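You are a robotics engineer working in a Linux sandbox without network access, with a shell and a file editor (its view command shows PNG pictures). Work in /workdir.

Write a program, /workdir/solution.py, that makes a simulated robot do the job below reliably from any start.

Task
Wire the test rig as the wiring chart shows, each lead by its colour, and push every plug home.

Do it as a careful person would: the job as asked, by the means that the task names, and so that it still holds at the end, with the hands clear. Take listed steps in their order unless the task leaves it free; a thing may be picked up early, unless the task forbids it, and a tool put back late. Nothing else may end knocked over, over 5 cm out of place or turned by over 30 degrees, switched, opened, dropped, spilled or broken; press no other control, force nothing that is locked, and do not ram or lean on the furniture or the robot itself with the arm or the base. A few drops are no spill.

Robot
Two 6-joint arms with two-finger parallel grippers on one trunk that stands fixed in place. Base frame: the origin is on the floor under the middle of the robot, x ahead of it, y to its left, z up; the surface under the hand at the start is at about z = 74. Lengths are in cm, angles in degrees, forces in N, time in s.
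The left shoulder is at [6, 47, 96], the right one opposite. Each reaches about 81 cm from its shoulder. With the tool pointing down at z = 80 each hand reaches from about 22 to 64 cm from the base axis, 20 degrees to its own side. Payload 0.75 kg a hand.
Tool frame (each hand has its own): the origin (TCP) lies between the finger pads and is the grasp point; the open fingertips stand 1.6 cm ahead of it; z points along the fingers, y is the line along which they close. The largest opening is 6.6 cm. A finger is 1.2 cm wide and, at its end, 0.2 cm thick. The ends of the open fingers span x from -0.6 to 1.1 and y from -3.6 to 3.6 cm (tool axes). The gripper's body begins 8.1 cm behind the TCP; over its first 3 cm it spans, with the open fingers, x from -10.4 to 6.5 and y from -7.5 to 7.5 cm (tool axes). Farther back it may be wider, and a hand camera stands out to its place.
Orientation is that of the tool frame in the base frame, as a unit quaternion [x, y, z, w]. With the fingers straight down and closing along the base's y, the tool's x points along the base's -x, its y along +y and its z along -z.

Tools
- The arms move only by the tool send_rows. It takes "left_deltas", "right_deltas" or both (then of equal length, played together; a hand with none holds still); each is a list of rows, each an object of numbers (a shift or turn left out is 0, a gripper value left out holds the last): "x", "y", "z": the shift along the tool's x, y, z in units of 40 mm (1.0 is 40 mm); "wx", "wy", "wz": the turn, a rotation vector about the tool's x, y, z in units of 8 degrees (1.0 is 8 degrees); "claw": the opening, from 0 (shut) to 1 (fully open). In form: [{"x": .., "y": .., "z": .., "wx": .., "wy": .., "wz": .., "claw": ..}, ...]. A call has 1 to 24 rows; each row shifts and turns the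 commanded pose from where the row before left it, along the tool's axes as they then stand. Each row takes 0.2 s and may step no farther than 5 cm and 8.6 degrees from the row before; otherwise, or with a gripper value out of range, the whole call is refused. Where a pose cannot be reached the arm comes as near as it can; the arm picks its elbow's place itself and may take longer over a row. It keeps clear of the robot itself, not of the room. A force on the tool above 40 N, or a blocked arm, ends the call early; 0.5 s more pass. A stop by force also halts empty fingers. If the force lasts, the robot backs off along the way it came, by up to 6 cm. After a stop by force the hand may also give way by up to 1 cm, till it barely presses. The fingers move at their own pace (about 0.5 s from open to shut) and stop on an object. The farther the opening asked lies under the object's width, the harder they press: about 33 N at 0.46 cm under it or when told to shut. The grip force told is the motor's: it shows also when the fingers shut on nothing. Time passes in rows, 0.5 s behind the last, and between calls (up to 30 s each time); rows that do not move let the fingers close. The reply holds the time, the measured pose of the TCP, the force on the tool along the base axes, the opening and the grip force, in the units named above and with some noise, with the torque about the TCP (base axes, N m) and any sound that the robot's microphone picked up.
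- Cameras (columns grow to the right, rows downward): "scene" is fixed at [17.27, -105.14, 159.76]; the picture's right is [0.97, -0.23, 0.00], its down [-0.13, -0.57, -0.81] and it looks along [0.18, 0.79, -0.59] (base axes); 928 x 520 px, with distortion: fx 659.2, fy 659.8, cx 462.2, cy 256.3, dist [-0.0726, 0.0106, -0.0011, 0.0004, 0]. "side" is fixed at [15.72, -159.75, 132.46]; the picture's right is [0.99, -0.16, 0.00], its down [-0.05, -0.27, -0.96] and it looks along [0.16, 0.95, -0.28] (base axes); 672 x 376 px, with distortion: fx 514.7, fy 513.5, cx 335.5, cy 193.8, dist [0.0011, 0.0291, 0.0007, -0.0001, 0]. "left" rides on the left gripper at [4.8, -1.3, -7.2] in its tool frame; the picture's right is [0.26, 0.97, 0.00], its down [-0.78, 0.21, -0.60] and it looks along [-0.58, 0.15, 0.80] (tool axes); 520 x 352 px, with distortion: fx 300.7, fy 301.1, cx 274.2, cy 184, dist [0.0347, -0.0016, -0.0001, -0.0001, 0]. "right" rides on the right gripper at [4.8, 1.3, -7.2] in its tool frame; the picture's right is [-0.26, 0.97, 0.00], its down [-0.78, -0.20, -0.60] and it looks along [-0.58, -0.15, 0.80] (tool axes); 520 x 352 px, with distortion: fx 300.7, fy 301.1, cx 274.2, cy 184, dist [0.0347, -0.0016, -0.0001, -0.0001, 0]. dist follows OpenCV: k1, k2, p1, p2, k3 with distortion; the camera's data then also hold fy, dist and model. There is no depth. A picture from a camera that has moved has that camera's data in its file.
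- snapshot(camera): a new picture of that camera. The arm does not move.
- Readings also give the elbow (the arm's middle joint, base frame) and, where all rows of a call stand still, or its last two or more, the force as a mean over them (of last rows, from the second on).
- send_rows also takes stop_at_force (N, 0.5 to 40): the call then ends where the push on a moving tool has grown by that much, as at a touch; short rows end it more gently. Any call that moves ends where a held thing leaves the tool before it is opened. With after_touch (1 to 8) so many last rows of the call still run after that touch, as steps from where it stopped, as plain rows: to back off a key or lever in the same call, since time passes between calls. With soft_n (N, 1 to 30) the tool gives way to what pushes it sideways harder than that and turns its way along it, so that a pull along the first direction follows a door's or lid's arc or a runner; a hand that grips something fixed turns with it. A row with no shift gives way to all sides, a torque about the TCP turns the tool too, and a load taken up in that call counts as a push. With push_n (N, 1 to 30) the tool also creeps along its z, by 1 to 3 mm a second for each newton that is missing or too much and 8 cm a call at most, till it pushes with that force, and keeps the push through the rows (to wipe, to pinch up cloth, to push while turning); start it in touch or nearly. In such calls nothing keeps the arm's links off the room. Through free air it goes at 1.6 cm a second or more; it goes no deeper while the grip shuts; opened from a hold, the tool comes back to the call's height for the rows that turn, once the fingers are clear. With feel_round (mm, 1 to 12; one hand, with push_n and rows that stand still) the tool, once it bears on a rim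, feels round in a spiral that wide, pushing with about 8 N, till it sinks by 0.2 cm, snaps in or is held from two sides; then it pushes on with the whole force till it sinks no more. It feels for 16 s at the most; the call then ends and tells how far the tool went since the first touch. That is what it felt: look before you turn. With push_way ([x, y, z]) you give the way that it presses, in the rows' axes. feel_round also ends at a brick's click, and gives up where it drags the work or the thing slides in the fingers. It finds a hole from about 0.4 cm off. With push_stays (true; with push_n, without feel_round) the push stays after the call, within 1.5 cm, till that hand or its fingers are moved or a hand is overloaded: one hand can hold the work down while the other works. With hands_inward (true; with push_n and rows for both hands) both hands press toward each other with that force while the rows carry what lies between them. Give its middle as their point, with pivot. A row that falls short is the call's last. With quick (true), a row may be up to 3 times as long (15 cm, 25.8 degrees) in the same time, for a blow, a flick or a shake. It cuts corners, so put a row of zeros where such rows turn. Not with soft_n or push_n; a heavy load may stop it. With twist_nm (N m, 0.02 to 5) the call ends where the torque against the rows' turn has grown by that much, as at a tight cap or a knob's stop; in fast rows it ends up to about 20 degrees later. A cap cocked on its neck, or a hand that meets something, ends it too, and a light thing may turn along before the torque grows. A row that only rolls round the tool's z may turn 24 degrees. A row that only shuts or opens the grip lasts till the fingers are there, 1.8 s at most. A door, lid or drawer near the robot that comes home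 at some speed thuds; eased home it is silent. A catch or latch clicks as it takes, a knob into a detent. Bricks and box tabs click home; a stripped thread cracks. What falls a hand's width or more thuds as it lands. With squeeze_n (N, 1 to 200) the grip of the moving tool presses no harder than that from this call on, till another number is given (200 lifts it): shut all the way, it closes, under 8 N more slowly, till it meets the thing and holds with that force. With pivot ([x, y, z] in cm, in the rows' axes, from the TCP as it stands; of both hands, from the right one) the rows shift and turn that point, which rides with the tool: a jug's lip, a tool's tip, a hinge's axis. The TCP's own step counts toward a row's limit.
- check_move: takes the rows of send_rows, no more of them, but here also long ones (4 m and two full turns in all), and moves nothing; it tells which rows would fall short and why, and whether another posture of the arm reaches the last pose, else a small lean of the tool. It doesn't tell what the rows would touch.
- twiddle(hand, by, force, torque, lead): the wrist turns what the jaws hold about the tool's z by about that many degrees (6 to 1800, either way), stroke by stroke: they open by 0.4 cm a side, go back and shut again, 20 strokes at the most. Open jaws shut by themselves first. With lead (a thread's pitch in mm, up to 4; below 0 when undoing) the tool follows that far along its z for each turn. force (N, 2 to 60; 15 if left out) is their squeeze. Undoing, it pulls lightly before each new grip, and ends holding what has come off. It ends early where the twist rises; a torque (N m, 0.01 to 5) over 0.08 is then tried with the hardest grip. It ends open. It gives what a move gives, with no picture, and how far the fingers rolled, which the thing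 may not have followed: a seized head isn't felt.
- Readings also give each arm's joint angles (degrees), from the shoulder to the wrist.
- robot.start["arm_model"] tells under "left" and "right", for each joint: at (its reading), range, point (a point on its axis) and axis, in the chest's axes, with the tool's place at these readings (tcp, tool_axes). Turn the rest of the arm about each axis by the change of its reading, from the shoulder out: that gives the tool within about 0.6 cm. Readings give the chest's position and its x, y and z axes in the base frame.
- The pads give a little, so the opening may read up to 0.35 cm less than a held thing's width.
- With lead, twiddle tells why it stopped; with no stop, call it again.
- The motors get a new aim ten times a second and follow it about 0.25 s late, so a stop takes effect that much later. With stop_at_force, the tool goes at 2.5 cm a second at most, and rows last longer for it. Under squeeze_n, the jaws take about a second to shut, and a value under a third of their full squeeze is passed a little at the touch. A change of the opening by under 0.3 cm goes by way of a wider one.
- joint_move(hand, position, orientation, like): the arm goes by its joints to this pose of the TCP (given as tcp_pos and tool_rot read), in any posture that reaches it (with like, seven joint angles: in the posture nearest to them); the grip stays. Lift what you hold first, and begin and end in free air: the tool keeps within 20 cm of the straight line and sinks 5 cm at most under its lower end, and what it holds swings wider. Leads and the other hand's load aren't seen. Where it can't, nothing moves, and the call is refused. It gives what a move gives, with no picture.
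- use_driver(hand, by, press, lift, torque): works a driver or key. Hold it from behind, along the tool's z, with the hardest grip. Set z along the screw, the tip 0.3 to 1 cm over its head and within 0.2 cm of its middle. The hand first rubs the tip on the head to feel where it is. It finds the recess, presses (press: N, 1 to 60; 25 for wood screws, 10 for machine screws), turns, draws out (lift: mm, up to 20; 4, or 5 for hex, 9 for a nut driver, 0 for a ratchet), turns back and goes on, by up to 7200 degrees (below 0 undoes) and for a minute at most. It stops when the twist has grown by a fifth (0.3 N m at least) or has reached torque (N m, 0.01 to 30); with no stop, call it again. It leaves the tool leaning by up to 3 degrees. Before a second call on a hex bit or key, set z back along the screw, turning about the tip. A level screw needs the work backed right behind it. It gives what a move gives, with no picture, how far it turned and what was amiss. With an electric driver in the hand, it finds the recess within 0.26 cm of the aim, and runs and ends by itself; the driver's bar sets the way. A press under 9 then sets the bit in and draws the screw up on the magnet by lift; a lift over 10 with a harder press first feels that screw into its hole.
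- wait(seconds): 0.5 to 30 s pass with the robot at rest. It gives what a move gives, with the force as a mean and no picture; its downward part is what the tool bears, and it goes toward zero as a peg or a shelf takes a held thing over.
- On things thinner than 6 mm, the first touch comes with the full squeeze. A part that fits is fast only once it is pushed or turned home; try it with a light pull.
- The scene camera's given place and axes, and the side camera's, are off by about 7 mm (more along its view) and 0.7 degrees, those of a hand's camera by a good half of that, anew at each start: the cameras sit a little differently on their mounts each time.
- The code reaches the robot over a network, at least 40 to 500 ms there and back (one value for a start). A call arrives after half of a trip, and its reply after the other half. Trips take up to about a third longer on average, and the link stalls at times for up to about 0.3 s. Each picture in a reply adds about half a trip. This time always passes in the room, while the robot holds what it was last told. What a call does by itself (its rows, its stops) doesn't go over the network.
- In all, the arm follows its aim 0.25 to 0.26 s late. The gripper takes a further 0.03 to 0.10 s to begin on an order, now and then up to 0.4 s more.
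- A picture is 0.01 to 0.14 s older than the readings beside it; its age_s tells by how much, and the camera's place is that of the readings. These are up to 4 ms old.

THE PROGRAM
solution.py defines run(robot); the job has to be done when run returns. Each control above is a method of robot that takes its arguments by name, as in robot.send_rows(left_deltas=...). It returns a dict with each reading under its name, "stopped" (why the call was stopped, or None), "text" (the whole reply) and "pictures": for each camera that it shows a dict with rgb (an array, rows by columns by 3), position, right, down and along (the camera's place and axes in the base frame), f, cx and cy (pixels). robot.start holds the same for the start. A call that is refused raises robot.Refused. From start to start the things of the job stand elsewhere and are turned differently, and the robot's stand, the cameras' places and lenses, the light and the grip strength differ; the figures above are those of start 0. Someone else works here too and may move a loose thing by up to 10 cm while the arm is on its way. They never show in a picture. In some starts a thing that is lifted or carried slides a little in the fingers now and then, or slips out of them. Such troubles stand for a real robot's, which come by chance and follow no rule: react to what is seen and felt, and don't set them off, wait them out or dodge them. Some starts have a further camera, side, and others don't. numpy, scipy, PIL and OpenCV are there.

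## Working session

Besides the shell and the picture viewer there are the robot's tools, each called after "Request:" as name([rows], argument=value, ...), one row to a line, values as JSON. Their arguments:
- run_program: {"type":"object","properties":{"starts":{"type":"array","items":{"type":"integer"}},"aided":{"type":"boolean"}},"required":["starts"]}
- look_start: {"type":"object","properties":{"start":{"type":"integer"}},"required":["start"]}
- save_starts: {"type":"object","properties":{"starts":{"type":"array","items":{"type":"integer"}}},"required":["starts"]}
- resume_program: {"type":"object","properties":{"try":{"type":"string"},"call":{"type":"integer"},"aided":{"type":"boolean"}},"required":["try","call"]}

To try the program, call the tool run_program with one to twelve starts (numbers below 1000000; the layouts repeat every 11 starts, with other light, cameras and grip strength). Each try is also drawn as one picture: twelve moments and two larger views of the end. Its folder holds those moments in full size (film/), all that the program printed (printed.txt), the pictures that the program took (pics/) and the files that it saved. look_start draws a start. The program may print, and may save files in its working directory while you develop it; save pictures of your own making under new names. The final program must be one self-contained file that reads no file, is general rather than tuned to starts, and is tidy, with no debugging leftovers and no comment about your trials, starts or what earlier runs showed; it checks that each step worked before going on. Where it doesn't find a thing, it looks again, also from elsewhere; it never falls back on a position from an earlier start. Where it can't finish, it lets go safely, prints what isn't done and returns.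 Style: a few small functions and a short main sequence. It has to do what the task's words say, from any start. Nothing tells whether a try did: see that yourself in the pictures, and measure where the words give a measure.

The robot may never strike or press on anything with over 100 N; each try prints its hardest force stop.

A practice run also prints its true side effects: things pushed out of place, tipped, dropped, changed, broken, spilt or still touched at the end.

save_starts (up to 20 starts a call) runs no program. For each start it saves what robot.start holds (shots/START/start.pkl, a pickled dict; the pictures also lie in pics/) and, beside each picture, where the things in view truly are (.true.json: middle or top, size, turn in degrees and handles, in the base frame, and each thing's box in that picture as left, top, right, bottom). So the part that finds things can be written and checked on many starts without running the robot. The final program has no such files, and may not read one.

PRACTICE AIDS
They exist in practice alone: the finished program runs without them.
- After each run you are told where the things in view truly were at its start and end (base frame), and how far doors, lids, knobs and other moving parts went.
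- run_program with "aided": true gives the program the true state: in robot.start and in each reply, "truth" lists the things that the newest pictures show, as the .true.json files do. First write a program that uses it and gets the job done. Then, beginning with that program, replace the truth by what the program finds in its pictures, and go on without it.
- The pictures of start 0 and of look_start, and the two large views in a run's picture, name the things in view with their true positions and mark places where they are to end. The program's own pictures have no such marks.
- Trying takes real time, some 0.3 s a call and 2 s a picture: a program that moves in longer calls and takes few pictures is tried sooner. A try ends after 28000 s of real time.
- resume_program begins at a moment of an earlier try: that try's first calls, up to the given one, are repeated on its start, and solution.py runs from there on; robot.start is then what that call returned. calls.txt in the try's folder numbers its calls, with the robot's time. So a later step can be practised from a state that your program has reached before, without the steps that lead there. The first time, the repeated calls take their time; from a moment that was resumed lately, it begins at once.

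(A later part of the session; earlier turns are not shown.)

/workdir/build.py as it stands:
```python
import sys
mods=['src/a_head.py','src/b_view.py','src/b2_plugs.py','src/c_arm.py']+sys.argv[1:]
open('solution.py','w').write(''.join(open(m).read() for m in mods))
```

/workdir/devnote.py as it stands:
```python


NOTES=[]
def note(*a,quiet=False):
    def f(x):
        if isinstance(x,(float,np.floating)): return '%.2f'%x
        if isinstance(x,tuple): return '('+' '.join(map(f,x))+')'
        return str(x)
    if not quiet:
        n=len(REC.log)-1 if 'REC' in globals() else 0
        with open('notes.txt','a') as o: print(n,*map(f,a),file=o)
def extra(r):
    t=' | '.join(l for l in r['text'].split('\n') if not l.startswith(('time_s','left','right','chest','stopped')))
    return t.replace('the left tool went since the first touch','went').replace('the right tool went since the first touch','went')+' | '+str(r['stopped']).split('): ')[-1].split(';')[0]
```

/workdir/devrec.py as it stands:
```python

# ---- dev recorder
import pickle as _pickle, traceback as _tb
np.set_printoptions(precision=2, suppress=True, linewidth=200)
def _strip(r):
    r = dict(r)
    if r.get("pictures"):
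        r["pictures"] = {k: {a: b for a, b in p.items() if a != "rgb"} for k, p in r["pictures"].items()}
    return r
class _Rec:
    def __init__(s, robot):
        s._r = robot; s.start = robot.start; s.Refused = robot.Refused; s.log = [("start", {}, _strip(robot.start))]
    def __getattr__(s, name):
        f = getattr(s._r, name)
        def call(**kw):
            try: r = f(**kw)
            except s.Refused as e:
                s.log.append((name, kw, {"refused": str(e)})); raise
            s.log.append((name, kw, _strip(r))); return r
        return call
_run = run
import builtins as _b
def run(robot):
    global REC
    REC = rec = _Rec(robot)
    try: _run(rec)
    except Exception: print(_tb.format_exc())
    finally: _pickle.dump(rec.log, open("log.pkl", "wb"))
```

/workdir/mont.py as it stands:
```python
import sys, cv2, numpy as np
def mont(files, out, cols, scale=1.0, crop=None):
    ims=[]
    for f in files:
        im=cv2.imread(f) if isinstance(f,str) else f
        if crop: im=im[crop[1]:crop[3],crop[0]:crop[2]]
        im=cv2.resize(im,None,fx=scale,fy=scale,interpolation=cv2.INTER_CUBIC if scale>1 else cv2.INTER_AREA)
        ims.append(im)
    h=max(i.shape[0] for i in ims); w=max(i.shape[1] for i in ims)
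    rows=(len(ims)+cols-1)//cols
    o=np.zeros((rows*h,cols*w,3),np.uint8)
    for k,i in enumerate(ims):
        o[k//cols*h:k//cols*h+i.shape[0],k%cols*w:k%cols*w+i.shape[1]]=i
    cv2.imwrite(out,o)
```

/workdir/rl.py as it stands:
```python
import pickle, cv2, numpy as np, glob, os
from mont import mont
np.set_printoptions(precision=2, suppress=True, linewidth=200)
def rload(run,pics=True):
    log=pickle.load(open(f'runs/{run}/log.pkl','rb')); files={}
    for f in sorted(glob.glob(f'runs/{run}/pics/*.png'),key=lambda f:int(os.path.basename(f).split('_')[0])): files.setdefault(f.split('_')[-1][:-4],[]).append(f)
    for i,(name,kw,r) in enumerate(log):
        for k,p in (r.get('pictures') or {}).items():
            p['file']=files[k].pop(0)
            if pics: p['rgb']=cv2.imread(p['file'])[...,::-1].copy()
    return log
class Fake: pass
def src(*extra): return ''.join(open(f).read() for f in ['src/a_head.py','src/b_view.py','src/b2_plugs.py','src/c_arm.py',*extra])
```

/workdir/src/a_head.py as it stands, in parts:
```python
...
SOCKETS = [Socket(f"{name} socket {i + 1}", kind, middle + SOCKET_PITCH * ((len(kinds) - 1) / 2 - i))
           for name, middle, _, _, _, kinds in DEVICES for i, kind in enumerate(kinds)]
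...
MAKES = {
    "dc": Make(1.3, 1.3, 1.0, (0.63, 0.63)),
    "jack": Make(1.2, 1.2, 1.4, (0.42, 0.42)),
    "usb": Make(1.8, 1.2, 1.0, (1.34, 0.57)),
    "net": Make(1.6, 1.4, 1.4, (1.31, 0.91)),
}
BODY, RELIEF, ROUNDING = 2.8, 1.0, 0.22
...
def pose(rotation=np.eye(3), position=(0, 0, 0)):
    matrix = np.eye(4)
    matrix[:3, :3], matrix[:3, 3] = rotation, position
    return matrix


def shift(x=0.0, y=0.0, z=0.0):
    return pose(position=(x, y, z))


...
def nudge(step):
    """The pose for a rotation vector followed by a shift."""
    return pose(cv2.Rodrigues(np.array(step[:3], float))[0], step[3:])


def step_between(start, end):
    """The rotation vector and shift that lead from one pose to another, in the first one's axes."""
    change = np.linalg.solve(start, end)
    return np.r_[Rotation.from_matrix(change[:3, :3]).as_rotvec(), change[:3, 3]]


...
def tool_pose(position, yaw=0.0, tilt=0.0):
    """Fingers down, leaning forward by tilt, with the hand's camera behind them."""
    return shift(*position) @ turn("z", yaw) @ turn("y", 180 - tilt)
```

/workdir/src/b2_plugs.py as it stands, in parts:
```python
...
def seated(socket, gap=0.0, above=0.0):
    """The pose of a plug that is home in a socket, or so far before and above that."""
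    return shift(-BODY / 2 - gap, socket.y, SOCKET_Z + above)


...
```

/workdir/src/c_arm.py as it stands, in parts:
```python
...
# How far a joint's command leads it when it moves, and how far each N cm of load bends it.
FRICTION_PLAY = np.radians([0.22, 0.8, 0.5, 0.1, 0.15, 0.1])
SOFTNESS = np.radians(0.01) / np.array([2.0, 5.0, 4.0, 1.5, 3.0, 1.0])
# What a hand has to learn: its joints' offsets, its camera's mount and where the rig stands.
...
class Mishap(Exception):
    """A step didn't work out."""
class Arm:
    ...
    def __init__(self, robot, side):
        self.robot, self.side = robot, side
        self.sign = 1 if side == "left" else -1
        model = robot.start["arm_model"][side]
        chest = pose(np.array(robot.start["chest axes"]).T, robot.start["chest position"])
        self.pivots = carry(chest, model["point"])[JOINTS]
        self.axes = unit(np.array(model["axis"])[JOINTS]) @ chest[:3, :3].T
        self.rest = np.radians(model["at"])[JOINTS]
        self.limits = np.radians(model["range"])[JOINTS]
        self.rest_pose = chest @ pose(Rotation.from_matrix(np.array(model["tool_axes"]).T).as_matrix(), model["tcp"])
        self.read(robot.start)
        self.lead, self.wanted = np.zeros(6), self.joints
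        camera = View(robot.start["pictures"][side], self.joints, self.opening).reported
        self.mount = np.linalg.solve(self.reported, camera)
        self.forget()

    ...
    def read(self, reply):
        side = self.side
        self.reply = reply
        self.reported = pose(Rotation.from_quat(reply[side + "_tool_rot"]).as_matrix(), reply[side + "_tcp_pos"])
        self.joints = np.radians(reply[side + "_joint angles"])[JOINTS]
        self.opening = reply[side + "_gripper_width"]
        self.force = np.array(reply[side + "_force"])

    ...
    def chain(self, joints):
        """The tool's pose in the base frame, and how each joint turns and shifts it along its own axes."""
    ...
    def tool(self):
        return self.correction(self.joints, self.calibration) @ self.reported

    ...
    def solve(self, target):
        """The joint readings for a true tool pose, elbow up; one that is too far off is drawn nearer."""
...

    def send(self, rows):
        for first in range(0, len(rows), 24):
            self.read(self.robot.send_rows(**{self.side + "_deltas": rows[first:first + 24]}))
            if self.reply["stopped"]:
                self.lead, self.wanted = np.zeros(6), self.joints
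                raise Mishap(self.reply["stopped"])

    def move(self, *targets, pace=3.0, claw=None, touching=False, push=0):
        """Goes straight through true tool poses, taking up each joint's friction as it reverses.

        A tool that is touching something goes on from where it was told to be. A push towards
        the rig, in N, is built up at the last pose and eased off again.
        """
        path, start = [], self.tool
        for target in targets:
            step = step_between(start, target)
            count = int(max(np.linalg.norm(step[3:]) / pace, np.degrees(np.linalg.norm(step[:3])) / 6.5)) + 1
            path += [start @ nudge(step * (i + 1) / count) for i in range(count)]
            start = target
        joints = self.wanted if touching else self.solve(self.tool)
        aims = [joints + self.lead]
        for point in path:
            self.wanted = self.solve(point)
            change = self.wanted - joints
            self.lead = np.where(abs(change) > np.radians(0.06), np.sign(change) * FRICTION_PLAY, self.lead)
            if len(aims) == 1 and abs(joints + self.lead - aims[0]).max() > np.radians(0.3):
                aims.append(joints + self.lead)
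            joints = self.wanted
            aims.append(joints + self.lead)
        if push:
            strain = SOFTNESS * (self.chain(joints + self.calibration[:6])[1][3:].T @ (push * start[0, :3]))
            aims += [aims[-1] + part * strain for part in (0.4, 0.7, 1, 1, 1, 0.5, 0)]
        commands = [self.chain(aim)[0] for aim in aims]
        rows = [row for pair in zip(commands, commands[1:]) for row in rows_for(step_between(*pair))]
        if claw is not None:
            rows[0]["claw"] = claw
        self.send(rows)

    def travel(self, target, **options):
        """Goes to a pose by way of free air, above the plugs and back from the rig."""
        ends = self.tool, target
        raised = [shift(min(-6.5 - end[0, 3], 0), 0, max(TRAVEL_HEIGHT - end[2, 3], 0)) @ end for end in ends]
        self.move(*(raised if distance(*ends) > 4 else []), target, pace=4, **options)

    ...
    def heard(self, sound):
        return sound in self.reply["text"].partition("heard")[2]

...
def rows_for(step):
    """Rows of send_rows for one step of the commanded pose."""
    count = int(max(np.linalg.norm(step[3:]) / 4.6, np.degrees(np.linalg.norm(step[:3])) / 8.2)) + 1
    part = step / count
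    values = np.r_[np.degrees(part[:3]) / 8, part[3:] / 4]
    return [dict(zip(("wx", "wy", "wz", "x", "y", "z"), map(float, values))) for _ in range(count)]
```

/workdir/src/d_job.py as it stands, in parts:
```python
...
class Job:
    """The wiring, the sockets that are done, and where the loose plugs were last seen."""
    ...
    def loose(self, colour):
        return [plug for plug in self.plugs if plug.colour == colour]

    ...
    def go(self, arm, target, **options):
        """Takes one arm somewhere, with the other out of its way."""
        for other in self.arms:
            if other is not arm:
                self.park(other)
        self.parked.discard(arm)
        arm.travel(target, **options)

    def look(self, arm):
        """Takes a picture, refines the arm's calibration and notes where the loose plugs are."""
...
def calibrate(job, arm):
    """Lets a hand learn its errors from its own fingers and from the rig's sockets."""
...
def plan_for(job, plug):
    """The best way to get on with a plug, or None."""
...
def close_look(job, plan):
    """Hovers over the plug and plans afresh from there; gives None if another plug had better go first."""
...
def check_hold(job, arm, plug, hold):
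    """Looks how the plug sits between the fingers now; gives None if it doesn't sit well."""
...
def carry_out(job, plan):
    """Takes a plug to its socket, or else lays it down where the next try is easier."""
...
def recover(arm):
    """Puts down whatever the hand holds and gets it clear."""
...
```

```bash
cd /workdir && python - <<'E'
s=open('src/c_arm.py').read()
s=s.replace("FRICTION_PLAY = np.radians([0.22, 0.8, 0.5, 0.1, 0.15, 0.1])","FRICTION_PLAY = np.radians([0.17, 0.8, 0.5, 0.1, 0.15, 0.1])")
s=s.replace("np.array([2.0, 5.0, 4.0, 1.5, 3.0, 1.0])","np.array([1.4, 5.0, 4.0, 1.5, 3.0, 1.0])")
s=s.replace("        self.lead, self.wanted = np.zeros(6), self.joints\n        camera","        self.lead, self.strain, self.wanted = np.zeros(6), np.zeros(6), self.joints\n        camera")
a=s.index("    def send(self"); b=s.index("    def travel(self")
s=s[:a]+'''    def send(self, rows):
        for first in range(0, len(rows), 24):
            self.read(self.robot.send_rows(**{self.side + "_deltas": rows[first:first + 24]}))
            if self.reply["stopped"]:
                self.lead, self.strain = np.zeros(6), np.zeros(6)
                raise Mishap(self.reply["stopped"])

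    def move(self, *targets, pace=3.0, claw=None, push=0.0):
        """Goes straight through true tool poses, taking up each joint's friction as it reverses.

        On the last leg the joints are wound up so as to push squarely towards the rig, by so many N.
        """
        start, strain = self.tool, self.strain
        joints = self.solve(start)
        if strain.any():
            start, joints = self.reached, self.wanted
        aims = [joints + self.lead + strain]
        for target in targets:
            step = step_between(start, target)
            count = int(max(np.linalg.norm(step[3:]) / pace, np.degrees(np.linalg.norm(step[:3])) / 6.5)) + 1
            for part in np.arange(1, count + 1) / count:
                wanted = self.solve(start @ nudge(step * part))
                change = wanted - joints
                change[(change * self.lead <= 0) & (abs(change) < np.radians(0.12))] = 0
                lead = np.where(change != 0, np.sign(change) * FRICTION_PLAY, self.lead)
                if len(aims) == 1 and abs(lead - self.lead).max() > np.radians(0.3):
                    aims.append(joints + lead + strain)
                if target is targets[-1]:
                    load = self.chain(wanted + self.calibration[:6])[1][3:].T @ (push * target[0, :3])
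                    self.strain = (1 - part) * strain + part * SOFTNESS * load
                joints, self.lead = joints + change, lead
                aims.append(joints + lead + self.strain)
            start = target
        self.reached, self.wanted = start, joints
        commands = [self.chain(aim)[0] for aim in aims]
        rows = [row for pair in zip(commands, commands[1:]) for row in rows_for(step_between(*pair))]
        if claw is not None:
            rows[0]["claw"] = claw
        self.send(rows)

'''+s[b:]
s=s.replace("self.lead, self.strain, self.wanted = np.zeros(6), np.zeros(6), self.joints","self.lead, self.strain, self.reached, self.wanted = np.zeros(6), np.zeros(6), None, None")
open('src/c_arm.py','w').write(s)
E
cat > x7.py <<'E'

WIRING=dict(zip(SOCKETS,'orange red orange blue white red blue white purple green purple green yellow yellow'.split()))
def err(arm,socket,hold,gap,dy=0,dz=0):
    nose=shift(BODY/2+MAKES[socket.kind].nose)
    return (arm.tool@hold@nose)[:3,3]-(shift(0,dy,dz)@seated(socket,gap)@nose)[:3,3]
def plug_in(job, plan, hold):
    arm, socket, nose = plan.arm, plan.socket, MAKES[plan.socket.kind].nose
    side=-np.sign(47*arm.sign-2-socket.y)
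    def at(gap,dy=0,dz=0): return shift(0,dy,dz)@seated(socket,gap)@np.linalg.inv(hold)
    offs=[(0,0),(0,0.15),(0,-0.15),(0.15,0),(-0.15,0),(0,0.3),(0.3,0),(-0.3,0),(0,0)]
    for k,(dy,dz) in enumerate(offs):
        es=[]
        if k%4==0:
            arm.travel(seated(socket, nose + 3.0, 2.5) @ np.linalg.inv(hold)); new = check_hold(job, arm, plan.plug, hold)
            hold=hold if new is None else new
        for gap,oy,oz in ((1.7,0.55,0.6),(1.1,0.3,0.4),(0.6,0.12,0.25),(0.25,0,0.17)):
            arm.move(at(nose+gap,dy+oy*side,dz+oz),pace=1.0); es.append(err(arm,socket,hold,nose+gap,dy+oy*side,dz+oz))
        f0=arm.force
        arm.move(at(nose,dy,dz+0.15),at(nose-0.25,dy,dz+0.05),pace=0.15,push=3)
        e1,f1=err(arm,socket,hold,nose),arm.force-f0
        arm.move(at(nose-0.45,dy,dz),pace=0.1,push=6)
        note('try',(dy,dz),*es[2:],'| in',e1,f1.round(),err(arm,socket,hold,nose),(arm.force-f0).round(),arm.heard('snap'))
        if arm.heard('snap'): arm.move(arm.tool); return True
        if k<len(offs)-1: arm.move(at(nose+2.4,dy,dz),pace=0.8)
    for f in (6,9,12,15,18,21):
        arm.move(at(0),push=f,pace=0.3); note('push',f,err(arm,socket,hold,0),arm.force-f0,arm.heard('snap'))
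        if arm.heard('snap'): arm.move(at(0)); note('eased',err(arm,socket,hold,0),arm.force-f0); return True
    arm.move(at(nose+2))
    return False
def run(robot):
    job=Job(robot); job.wiring=WIRING
    for A in job.arms: calibrate(job,A)
    for ai,x,y,colour,si in ((1,-13,-22,'yellow',12),(0,-22,22,'blue',6),(0,-13,0,'white',7)):
        A=job.arms[ai]
        job.go(A,tool_pose((x,y,16),-10*A.sign,4),claw=1.0); job.look(A)
        plug=max(job.loose(colour),key=lambda p:p.pose[1,3]*(1 if colour!='blue' else -1))
        globals()['socket_for']=lambda job,plug:SOCKETS[si]
        plan=plan_for(job,plug); note('PLAN',colour,plan.arm.side,plan.grip,plan.direct)
        try:
            plan=close_look(job,plan._replace(cost=99)); carry_out(job,plan)
        except Mishap as m:
            note('mishap',m); recover(A)
E
python build.py src/d_job.py x7.py devnote.py devrec.py
```

```text
(no output)
```

Request:
run_program(starts=[0])

```text
start 0: the program ran to its end; ended at 317 s after 270 calls; force stops 0; side effects: none; picture: runs/014_start0/film.png
truly, at the start (base frame, cm): red lead middle [36.0, 39.3, 74.3]; red plug middle [48.0, 42.7, 74.6], turned -89.0 degrees; red plug middle [48.2, 36.5, 74.6], turned -89.0 degrees; orange lead middle [35.6, 17.8, 74.7]; orange plug middle [47.8, 17.9, 74.6], turned -101.0 degrees; orange plug middle [46.6, 11.8, 74.6], turned -101.0 degrees; blue lead middle [26.2, 18.0, 74.2]; blue plug middle [36.3, 25.8, 74.7], turned -67.0 degrees; blue plug middle [38.7, 20.1, 74.7], turned -67.0 degrees; white lead middle [34.0, -6.0, 74.3]; white plug middle [46.5, -5.1, 74.6], turned -100.0 degrees; white plug middle [45.4, -11.2, 74.6], turned -100.0 degrees; purple lead middle [39.1, 7.8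, 74.3]; purple plug middle [51.6, 6.4, 74.6], turned -111.0 degrees; purple plug middle [49.4, 0.6, 74.6], turned -111.0 degrees; green lead middle [36.4, -37.9, 74.3]
truly, at the end (base frame, cm): red lead middle [36.0, 39.3, 74.3]; red plug middle [48.0, 42.7, 74.6], turned -89.0 degrees; red plug middle [48.2, 36.5, 74.6], turned -89.0 degrees; orange lead middle [37.1, 10.1, 74.7]; orange plug middle [47.8, 18.9, 74.6], turned -58.0 degrees; orange plug middle [47.9, 11.2, 74.7], turned -57.0 degrees; blue lead middle [37.0, 10.1, 74.9]; blue plug middle [36.8, 26.2, 74.7], turned -23.0 degrees; blue plug middle [54.0, 6.0, 77.2], turned -89.0 degrees; white lead middle [38.6, -1.3, 75.0]; white plug middle [53.8, 1.6, 77.3], turned -89.0 degrees; white plug middle [45.5, -11.3, 74.6], turned -113.0 degrees; purple lead middle [39.1, 7.8, 74.3]; purple plug middle [51.6, 6.4, 74.6], turned -111.0 degrees; purple plug middle [49.4, 0.6, 74.6], turned -111.0 degrees; green lead middle [36.4, -37.9, 74.3]
```

```bash
cd /workdir; cat runs/014_start0/notes.txt | cut -c1-190; cat runs/014_start0/printed.txt
```

```text
20 PLAN yellow right (-0.40 16 False) True
22 close ([ -2.6  -15.73   0.59] -26 0.93) (1.89 (-0.40 16 False) True 0.00)
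26 down [ 0.09 -0.14 -0.07] [2.6 1.5 2.3]
27 grip 1.10 1.20
29 held 0.83
29 hold [ 0.02 -0.97 -0.44] [-0.   -0.01 -0.02] 1.10
35 try (0 0) [-0.09 -0.01  0.01] [0.14 0.04 0.09] | in [0.26 0.05 0.06] [-3.  0. -0.] [0.63 0.03 0.06] [-2.  3. -2.] False
42 try (0 0.15) [ 0.04 -0.08 -0.  ] [-0.07  0.02  0.07] | in [0.23 0.02 0.05] [-3.  0. -1.] [0.52 0.01 0.07] [-4.  1. -1.] False
49 try (0 -0.15) [ 0.15 -0.06  0.13] [-0.03  0.03 -0.02] | in [0.35 0.02 0.07] [-5. -1.  1.] [0.65 0.02 0.06] [-6. -0. -1.] False
56 try (0.15 0) [ 0.04 -0.03 -0.04] [-0.03  0.03  0.02] | in [0.29 0.03 0.06] [-1. -0.  1.] [0.59 0.02 0.07] [-4. -0.  0.] False
59 held 0.83
59 hold [-0.01  0.55  0.03] [ 0.01 -0.01  0.  ] 1.09
65 try (-0.15 0) [-0.1   0.05  0.06] [ 0.04 -0.07  0.02] | in [0.16 0.02 0.05] [ 1.  1. -0.] [ 0.49 -0.01  0.05] [-2.  1.  0.] False
72 try (0 0.30) [ 0.11  0.13 -0.08] [0.04 0.07 0.03] | in [0.02 0.02 0.19] [-5. -1.  0.] [ 0.36 -0.01  0.06] [-6. -1. -3.] False
79 try (0.30 0) [-0.04  0.06  0.  ] [ 0.03 -0.05  0.  ] | in [-0.04  0.34 -0.02] [-10.  -2.   2.] [-0.04  0.34 -0.21] [-14.  -3.   2.] False
86 try (-0.30 0) [ 0.1  -0.03  0.01] [-0.02  0.18  0.09] | in [-0.06 -0.22 -0.16] [-8. -2.  1.] [-0.02 -0.22 -0.18] [-10.  -0.   3.] False
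89 held 0.80
89 hold [-0.07 -0.2  -0.02] [0. 0. 0.] 1.09
95 try (0 0) [-0.04 -0.1   0.03] [-0.   -0.02 -0.04] | in [0.24 0.01 0.07] [-2.  1.  0.] [0.61 0.01 0.07] [-3.  1. -1.] False
96 push 6 [-0.11  0.01  0.06] [-10.   -1.3   1.7] True
97 eased [-0.09  0.01  0.06] [-4.   0.5  3.4]
101 seat DRIVE socket 2 33 0.79 0.99 [ 0.03 -0.02  0.  ]
104 PLAN blue left (-0.80 16 False) True
106 close ([-16.82  18.38   0.7 ] 24 0.85) (1.12 (-0.40 16 False) True 0.00)
110 down [0.09 0.06 0.05] [-0.2  0.7  4.7]
111 grip 1.49 1.60
113 held 0.64
113 hold [ 0.02  0.66 -0.45] [ 0.26 -0.01  0.06] 1.48
119 try (0 0) [-0.03 -0.14 -0.01] [-0.1   0.01 -0.06] | in [0.34 0.07 0.14] [ 3. -7.  1.] [0.71 0.11 0.13] [-6. -0. -0.] False
126 try (0 0.15) [-0.14 -0.01 -0.16] [ 0.    0.   -0.05] | in [0.37 0.06 0.22] [-4.  1.  1.] [0.63 0.07 0.22] [-4. -1. -0.] False
133 try (0 -0.15) [ 0.02 -0.11  0.05] [-0.03 -0.01 -0.01] | in [0.24 0.01 0.05] [-6.  2.  3.] [ 0.32 -0.01  0.06] [-11.   4.   6.] False
140 try (0.15 0) [-0.15 -0.    0.  ] [ 0.11 -0.05 -0.07] | in [0.24 0.06 0.14] [-1. -1. -2.] [0.51 0.05 0.14] [  5. -11.  -3.] False
143 reg 1.50 34 0.55 [-0.   -0.   -0.02]
143 held 0.84
143 hold [ 0.13  0.98 -0.23] [ 0.01 -0.01 -0.03] 1.50
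149 try (-0.15 0) [ 0.14 -0.04  0.05] [-0.13  0.07 -0.  ] | in [0.4  0.02 0.  ] [-4. -0. -0.] [0.66 0.06 0.02] [-4. -1.  1.] False
156 try (0 0.30) [-0.02 -0.05  0.02] [ 0.03  0.02 -0.04] | in [ 0.09 -0.11  0.39] [-4. -0.  1.] [0.48 0.04 0.1 ] [-4. -0. -3.] False
163 try (0.30 0) [-0.05 -0.09 -0.08] [ 0.15 -0.06  0.18] | in [ 0.09  0.31 -0.04] [-10.   7.   2.] [ 0.13  0.27 -0.1 ] [-16.   7.   3.] False
170 try (-0.30 0) [ 0.15 -0.27  0.39] [ 0.05 -0.03  0.06] | in [ 0.07 -0.27  0.08] [-5.  1.  1.] [ 0.1  -0.27  0.02] [-4. -4.  4.] False
173 reg 1.40 33 0.53 [0.01 0.01 0.  ]
173 held 0.93
173 hold [ 0.22 -0.69 -0.5 ] [-0.02 -0.02 -0.07] 1.50
179 try (0 0) [ 0.07 -0.1   0.01] [-0.05 -0.04 -0.06] | in [ 0.33 -0.04  0.11] [ 0. -3. -2.] [ 0.47 -0.02  0.09] [-5. -1. -1.] False
180 push 6 [-0.39 -0.05  0.07] [-14.4   4.5   3.6] False
181 push 9 [-0.03 -0.01  0.04] [-5.7 -3.6  1.1] True
182 eased [-0.05 -0.09  0.05] [ 11.  -14.8   3.6]
186 seat CONTROLLER socket 2 36 0.80 0.99 [ 0.03 -0.01  0.  ]
188 PLAN white left (-0.40 26 False) True
190 close ([-8.83 -6.79  0.58] -11 0.90) (2.75 (-0.40 26 False) True 0.00)
194 down [ 0.11 -0.17  0.22] [-6.4 13.7  3.4]
195 grip 1.69 1.80
197 held 0.41
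197 hold [ 0.02 -2.56 -0.16] [ 0.04 -0.01 -0.05] 1.69
203 try (0 0) [-0.11 -0.04 -0.07] [ 0.05  0.01 -0.05] | in [ 0.23 -0.06  0.17] [-4.  1. -0.] [ 0.39 -0.09  0.17] [  7. -14.   1.] False
210 try (0 0.15) [ 0.07  0.01 -0.02] [-0.12  0.1  -0.01] | in [ 0.25 -0.08  0.28] [-5.  4.  0.] [ 0.45 -0.04  0.26] [-10.   6.   1.] False
217 try (0 -0.15) [-0.03 -0.11 -0.07] [ 0.05 -0.01 -0.  ] | in [0.13 0.04 0.07] [ 3. -6.  2.] [ 0.43 -0.04  0.13] [  1. -10.   4.] False
224 try (0.15 0) [-0.03 -0.07  0.04] [0.05 0.01 0.17] | in [ 0.04  0.14 -0.19] [-14.  13.  -1.] [ 0.09  0.09 -0.27] [-18.  14.  -0.] False
227 held 0.40
233 try (-0.15 0) [-0.05  0.09 -0.22] [-0.02 -0.04 -0.02] | in [ 0.12 -0.16  0.14] [-10.   8.   2.] [ 0.41 -0.03  0.16] [-10.   6.   1.] False
240 try (0 0.30) [-0.12 -0.14 -0.05] [ 0.02  0.26 -0.04] | in [ 0.07 -0.23  0.35] [-8.  5.  1.] [ 0.1  -0.3   0.28] [-15.   8.   2.] False
247 try (0.30 0) [ 0.07  0.09 -0.02] [-0.04 -0.06  0.07] | in [ 0.04  0.16 -0.06] [-4.  1.  1.] [ 0.37  0.06 -0.04] [-7.  1.  1.] False
254 try (-0.30 0) [-0.13 -0.1  -0.04] [ 0.03  0.06 -0.04] | in [ 0.05 -0.31  0.11] [-7.  4.  2.] [ 0.12 -0.35  0.03] [  3. -14.   5.] False
257 held 0.40
263 try (0 0) [-0.    0.03 -0.1 ] [ 0.01 -0.07  0.03] | in [ 0.22 -0.03  0.09] [-3.  2.  1.] [0.3  0.03 0.09] [-5. -0.  1.] False
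264 push 6 [-0.44 -0.04  0.08] [-9.6  2.6  3.4] False
265 push 9 [-0.06 -0.01  0.06] [-7.9  1.1  0.5] True
266 eased [-0.05 -0.12  0.07] [ 13.2 -17.5   5.3]
270 seat CONTROLLER socket 3 46 0.98 0.99 [ 0.   -0.03  0.01]
```

```bash
cd /workdir
awk '$1>=295' runs/011_start0/notes.txt | grep -vE "front|push|seat|reg" | cut -c1-330 | head -90
```

```text
295 held 0.51
295 hold [ -0.06 -11.09   0.5 ] [-0.1  -0.    0.12] 1.69
295 lay [-9. 22.] 0.00
301 PLAN 11 purple CONTROLLER socket 4 left (-0.40 16 False) False 3.39 [-3.9  4.7] -20
303 close ([-3.78  4.79  0.59] -21 0.83) (3.31 (-0.40 16 False) False 0.00)
307 down [-0.05 -0.04 -0.31] [0.5 0.2 5.4]
308 grip 1.68 1.80
308 lay [-11.  -6.] -25.00
314 PLAN 12 purple CONTROLLER socket 4 left (-0.40 26 False) False 2.15 [-5.7 -0.4] -19
316 close ([-6.08 -0.39  0.56] -13 0.80) (2.16 (-0.40 26 False) False 0.00)
320 down [-0.1   0.11 -0.11] [-0.3 -1.4  2.6]
321 grip 1.65 1.80
321 lay [-13. -10.] -25.00
353 survey [('orange', [-8.5, 10.2], -31, 0.91), ('blue', [-15.9, 18.3], 10, 0.82), ('blue', [-10.6, 30.3], 4, 0.57), ('white', [-7.7, 23.2], 44, 0.45), ('purple', [-13.1, -11.0], -58, 0.66), ('green', [-9.4, -38.4], -27, 0.82), ('green', [-8.8, -35.7], -34, 0.61), ('yellow', [-7.3, -26.6], -2, 0.9), ('yellow', [-5.6, -18.6], 6,
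353 PLAN 13 orange SCANNER socket 1 left (-0.40 16 False) True 0.54 [-8.5 10.2] -31
355 close ([-8.47 10.32  0.66] -30 0.90) (1.01 (-0.80 16 False) True 0.01)
359 down [ 0.14  0.05 -0.07] [-1.  0.  9.]
360 grip 1.19 1.30
362 held 0.69
362 hold [ 0.09 -2.48 -0.15] [-0.02  0.    0.09] 1.19
369 held 0.70
369 hold [-0.04 14.34  0.04] [-0.23 -0.03 -0.2 ] 1.18
376 held 0.88
376 hold [ 0.04 12.94  0.  ] [-0.2  -0.01 -0.21] 1.18
410 survey [('blue', [-10.3, 30.2], 0, 0.81), ('blue', [-15.7, 18.4], 10, 0.71), ('purple', [-13.1, -11.1], -57, 0.47), ('green', [-9.5, -38.3], -27, 0.81), ('green', [-8.8, -35.6], -35, 0.47), ('yellow', [-7.2, -26.5], -1, 0.89), ('yellow', [-5.6, -18.5], 7, 0.67)]
410 PLAN 14 blue SCANNER socket 2 left (0.10 16 False) True 4.03 [-10.3  30.2] 0
412 close ([-10.33  30.39   0.71] 10 0.77) (3.64 (-0.40 16 False) True 0.00)
416 down [-0.19  0.12 -0.22] [ 0.4 -0.3  7.2]
417 grip 1.50 1.60
419 held 0.63
419 hold [  0.01 -16.82  -0.34] [-0.23  0.04  0.21] 1.50
419 lay [-9. 40.] 0.00
451 survey [('blue', [-7.3, 40.3], 33, 0.74), ('blue', [-14.2, 17.0], -9, 0.62), ('white', [-3.2, 28.2], 20, 0.47), ('green', [-9.5, -38.4], -26, 0.82), ('yellow', [-5.6, -18.5], 5, 0.92), ('yellow', [-7.2, -26.5], 0, 0.92)]
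451 PLAN 15 yellow STOP socket 1 right (-0.40 16 False) True 3.13 [ -7.2 -26.5] 0
454 close ([ -7.29 -26.53   0.61] -1 0.87) (4.43 (-0.40 16 False) True 0.00)
481 survey [('blue', [-7.3, 40.3], 32, 0.89), ('blue', [-14.3, 17.1], -9, 0.72), ('white', [-3.2, 28.2], 20, 0.55), ('purple', [-13.2, -11.4], -49, 0.42), ('green', [-9.4, -38.3], -26, 0.81), ('green', [-8.7, -35.7], -33, 0.59), ('yellow', [-7.3, -26.6], -2, 0.9), ('yellow', [-5.6, -18.6], 7, 0.88)]
481 PLAN 16 green CONTROLLER socket 5 right (-0.80 16 False) True 4.81 [ -8.7 -35.7] -33
484 close ([ -8.87 -35.56   0.7 ] -36 0.83) (4.20 (-0.40 16 False) True 0.00)
488 down [-0.09  0.01 -0.15] [1.4 0.5 3.4]
489 grip 1.47 1.60
491 held 0.62
491 hold [ 0.05 -0.93 -0.26] [0.17 0.02 0.02] 1.46
498 held 0.73
498 hold [ 0.04 -2.64 -0.16] [-0.07 -0.01  0.08] 1.46
533 survey [('blue', [-7.3, 40.3], 33, 0.93), ('blue', [-14.1, 17.1], -10, 0.96), ('white', [-3.2, 28.2], 20, 0.47), ('green', [-9.4, -37.6], -58, 0.59), ('yellow', [-7.2, -26.6], -1, 0.94), ('yellow', [-5.6, -18.5], 6, 0.92)]
533 PLAN 17 white CONTROLLER socket 3 left (-0.40 39 False) True 2.73 [-3.2 28.2] 20
535 close None None
561 survey [('blue', [-7.3, 40.3], 33, 0.8), ('blue', [-14.2, 17.1], -8, 0.63), ('white', [-3.1, 28.3], 21, 0.43), ('green', [-9.4, -37.6], -58, 0.62), ('yellow', [-5.7, -18.5], 6, 0.92), ('yellow', [-7.3, -26.5], 0, 0.92)]
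561 PLAN 18 white CONTROLLER socket 3 left (-0.40 39 False) True 3.17 [-3.1 28.3] 21
563 close ([-3.27 28.2   0.57] 19 0.89) (5.46 (-0.40 35 False) True 0.19)
589 survey [('blue', [-7.3, 40.3], 32, 0.98), ('blue', [-14.3, 17.1], -9, 0.79), ('white', [-3.2, 28.2], 21, 0.44), ('green', [-9.3, -37.6], -58, 0.59), ('yellow', [-5.7, -18.6], 7, 0.88), ('yellow', [-7.3, -26.6], -2, 0.87)]
589 PLAN 19 yellow STOP socket 1 right (-0.40 16 False) True 3.65 [ -7.3 -26.6] -2
592 close ([ -7.3  -26.51   0.62] -1 0.82) (3.62 (-0.40 16 False) True 0.00)
596 down [ 0.02 -0.02 -0.33] [-0.6  0.5  4.6]
597 grip 1.07 1.20
599 held 0.67
599 hold [-0.21 -0.85  0.3 ] [ 0.01  0.01 -0.01] 1.07
634 survey [('blue', [-7.3, 40.3], 33, 0.93), ('blue', [-14.1, 17.1], -10, 0.94), ('white', [-3.2, 28.2], 21, 0.44), ('purple', [-13.2, -10.9], -50, 0.44), ('green', [-10.0, -39.2], -77, 0.68), ('yellow', [-5.4, -18.4], 12, 0.85)]
634 PLAN 20 yellow DRIVE socket 2 right (-0.40 16 False) True 1.43 [ -5.4 -18.4] 12
637 close ([ -5.47 -18.39   0.62] 11 0.87) (1.43 (-0.40 16 False) True 0.00)
641 down [-0.08 -0.01 -0.29] [0.8 1.  3.9]
642 grip 1.10 1.20
644 held 0.90
644 hold [-0.17  0.53  0.61] [0.1 0.  0. ] 1.10
679 survey [('blue', [-7.3, 40.3], 34, 0.74), ('blue', [-14.2, 17.1], -8, 0.63), ('white', [-3.2, 28.2], 20, 0.46), ('green', [-10.4, -39.5], -69, 0.74)]
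679 PLAN 21 green DRIVE socket 1 right (-0.40 16 False) True 2.83 [-10.4 -39.5] -69
682 close ([-10.57 -39.41   0.7 ] -64 0.66) (2.83 (-0.40 16 False) True 0.00)
686 down [ 0.12  0.05 -0.05] [-5.5 -3.   2.7]
687 grip 1.48 1.60
689 held 0.72
689 hold [0.08 4.54 1.16] [ 0.22 -0.01  0.05] 1.47
724 survey [('blue', [-7.3, 40.3], 32, 0.97), ('blue', [-14.3, 17.1], -9, 0.77), ('white', [-3.2, 28.2], 20, 0.54)]
724 PLAN 22 blue CONTROLLER socket 2 left (-0.40 16 False) True 5.47 [-14.3  17.1] -9
726 close ([-14.25  17.13   0.69] -9 0.88) (5.47 (-0.40 16 False) True 0.00)
730 down [ 0.26 -0.14 -0.05] [-3.   3.4  3.9]
731 grip 1.50 1.60
733 held 0.92
733 hold [ 0.17 -0.92 -0.31] [-0.08  0.   -0.07] 1.49
767 survey [('blue', [-8.7, 38.3], 36, 0.94), ('white', [-3.2, 28.2], 20, 0.54), ('purple', [-13.1, -11.0], -57, 0.49)]
767 PLAN 23 purple FORCE socket 1 right (0.10 16 False) True 2.88 [-13.1 -11. ] -57
770 close None None
797 survey [('blue', [-8.7, 38.3], 36, 0.96), ('white', [-3.8, 28.1], -160, 0.52)]
797 PLAN 24 white CONTROLLER socket 3 left (-0.40 16 True) False 4.65 [-3.8 28.1] -160
799 close ([-3.04 28.49  0.61] 23 0.62) (6.76 (0.10 26 False) True 0.23)
825 survey [('blue', [-8.7, 38.2], 36, 0.98), ('white', [-3.0, 28.5], 23, 0.49)]
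825 PLAN 25 blue SCANNER socket 2 left (-0.80 16 False) True 5.48 [-8.7 38.2] 36
827 close ([-8.77 38.16  0.71] 35 0.91) (7.82 (0.10 16 False) True 0.24)
853 survey [('blue', [-8.6, 38.3], 37, 0.96), ('white', [-2.4, 28.7], 23, 0.46), ('purple', [-13.1, -11.1], -58, 0.45)]
853 PLAN 26 purple FORCE socket 1 right (0.10 16 False) True 2.65 [-13.1 -11.1] -58
856 close None None
```

```bash
cd /workdir && cat > mc.py <<'E'
import sys,cv2
from rl import *
run=sys.argv[1]; log=rload(run,False); ims=[]
sc=1.0
idx=[]
for a in sys.argv[2:]:
    if a.startswith('s'): sc=float(a[1:])
    elif '-' in a: lo,hi=map(int,a.split('-')); idx+=[i for i in range(lo,min(hi+1,len(log))) if log[i][2].get('pictures')]
    else: idx.append(int(a))
for i in idx:
    while not log[i][2].get('pictures'): i-=1
    for k,p in log[i][2]['pictures'].items():
        im=cv2.imread(p['file'])
        if k in('left','right'): im=im[::-1,::-1].copy()
        cv2.putText(im,f'{i} {k}',(5,18),0,.6,(0,255,255),2); ims.append(im)
mont(ims,'v/a.png',min(len(ims),int(1600/sc/ims[0].shape[1])),sc)
E
python mc.py 011_start0 303 313 316 326 535 563 770 827 856
```

```text
(no output)
```

View /workdir/v/a.png

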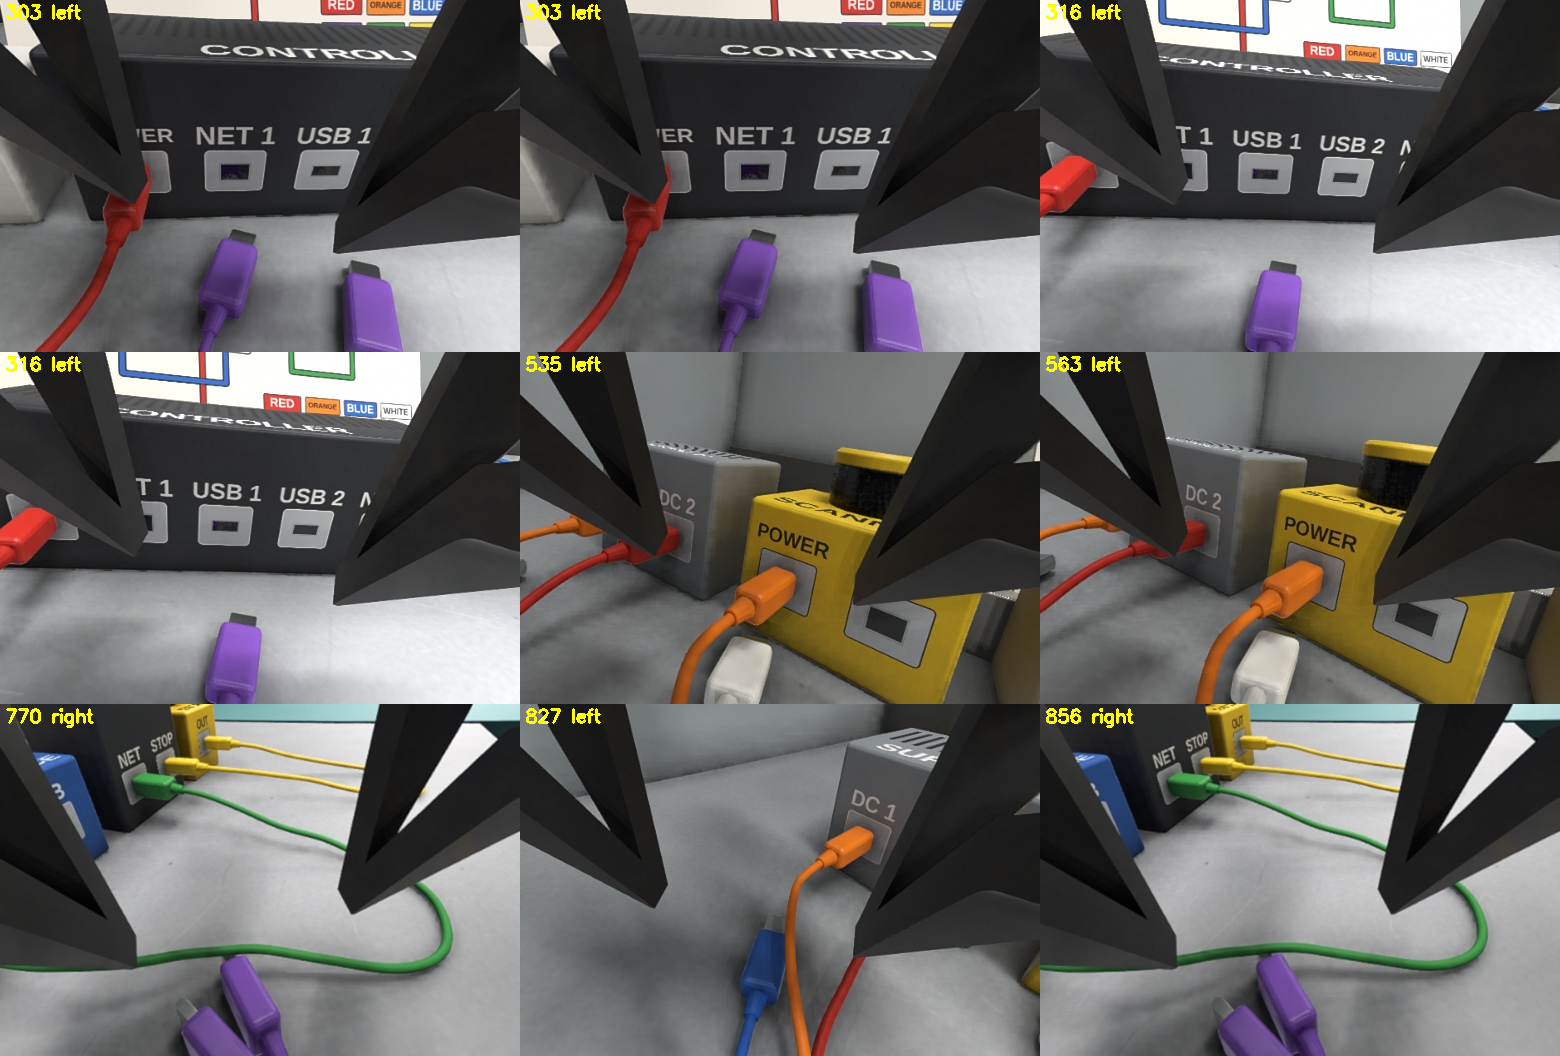

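```bash
cd /workdir && python mc.py 014_start0 29 113 143 197 227 257 101 186 270
```

```text
(no output)
```

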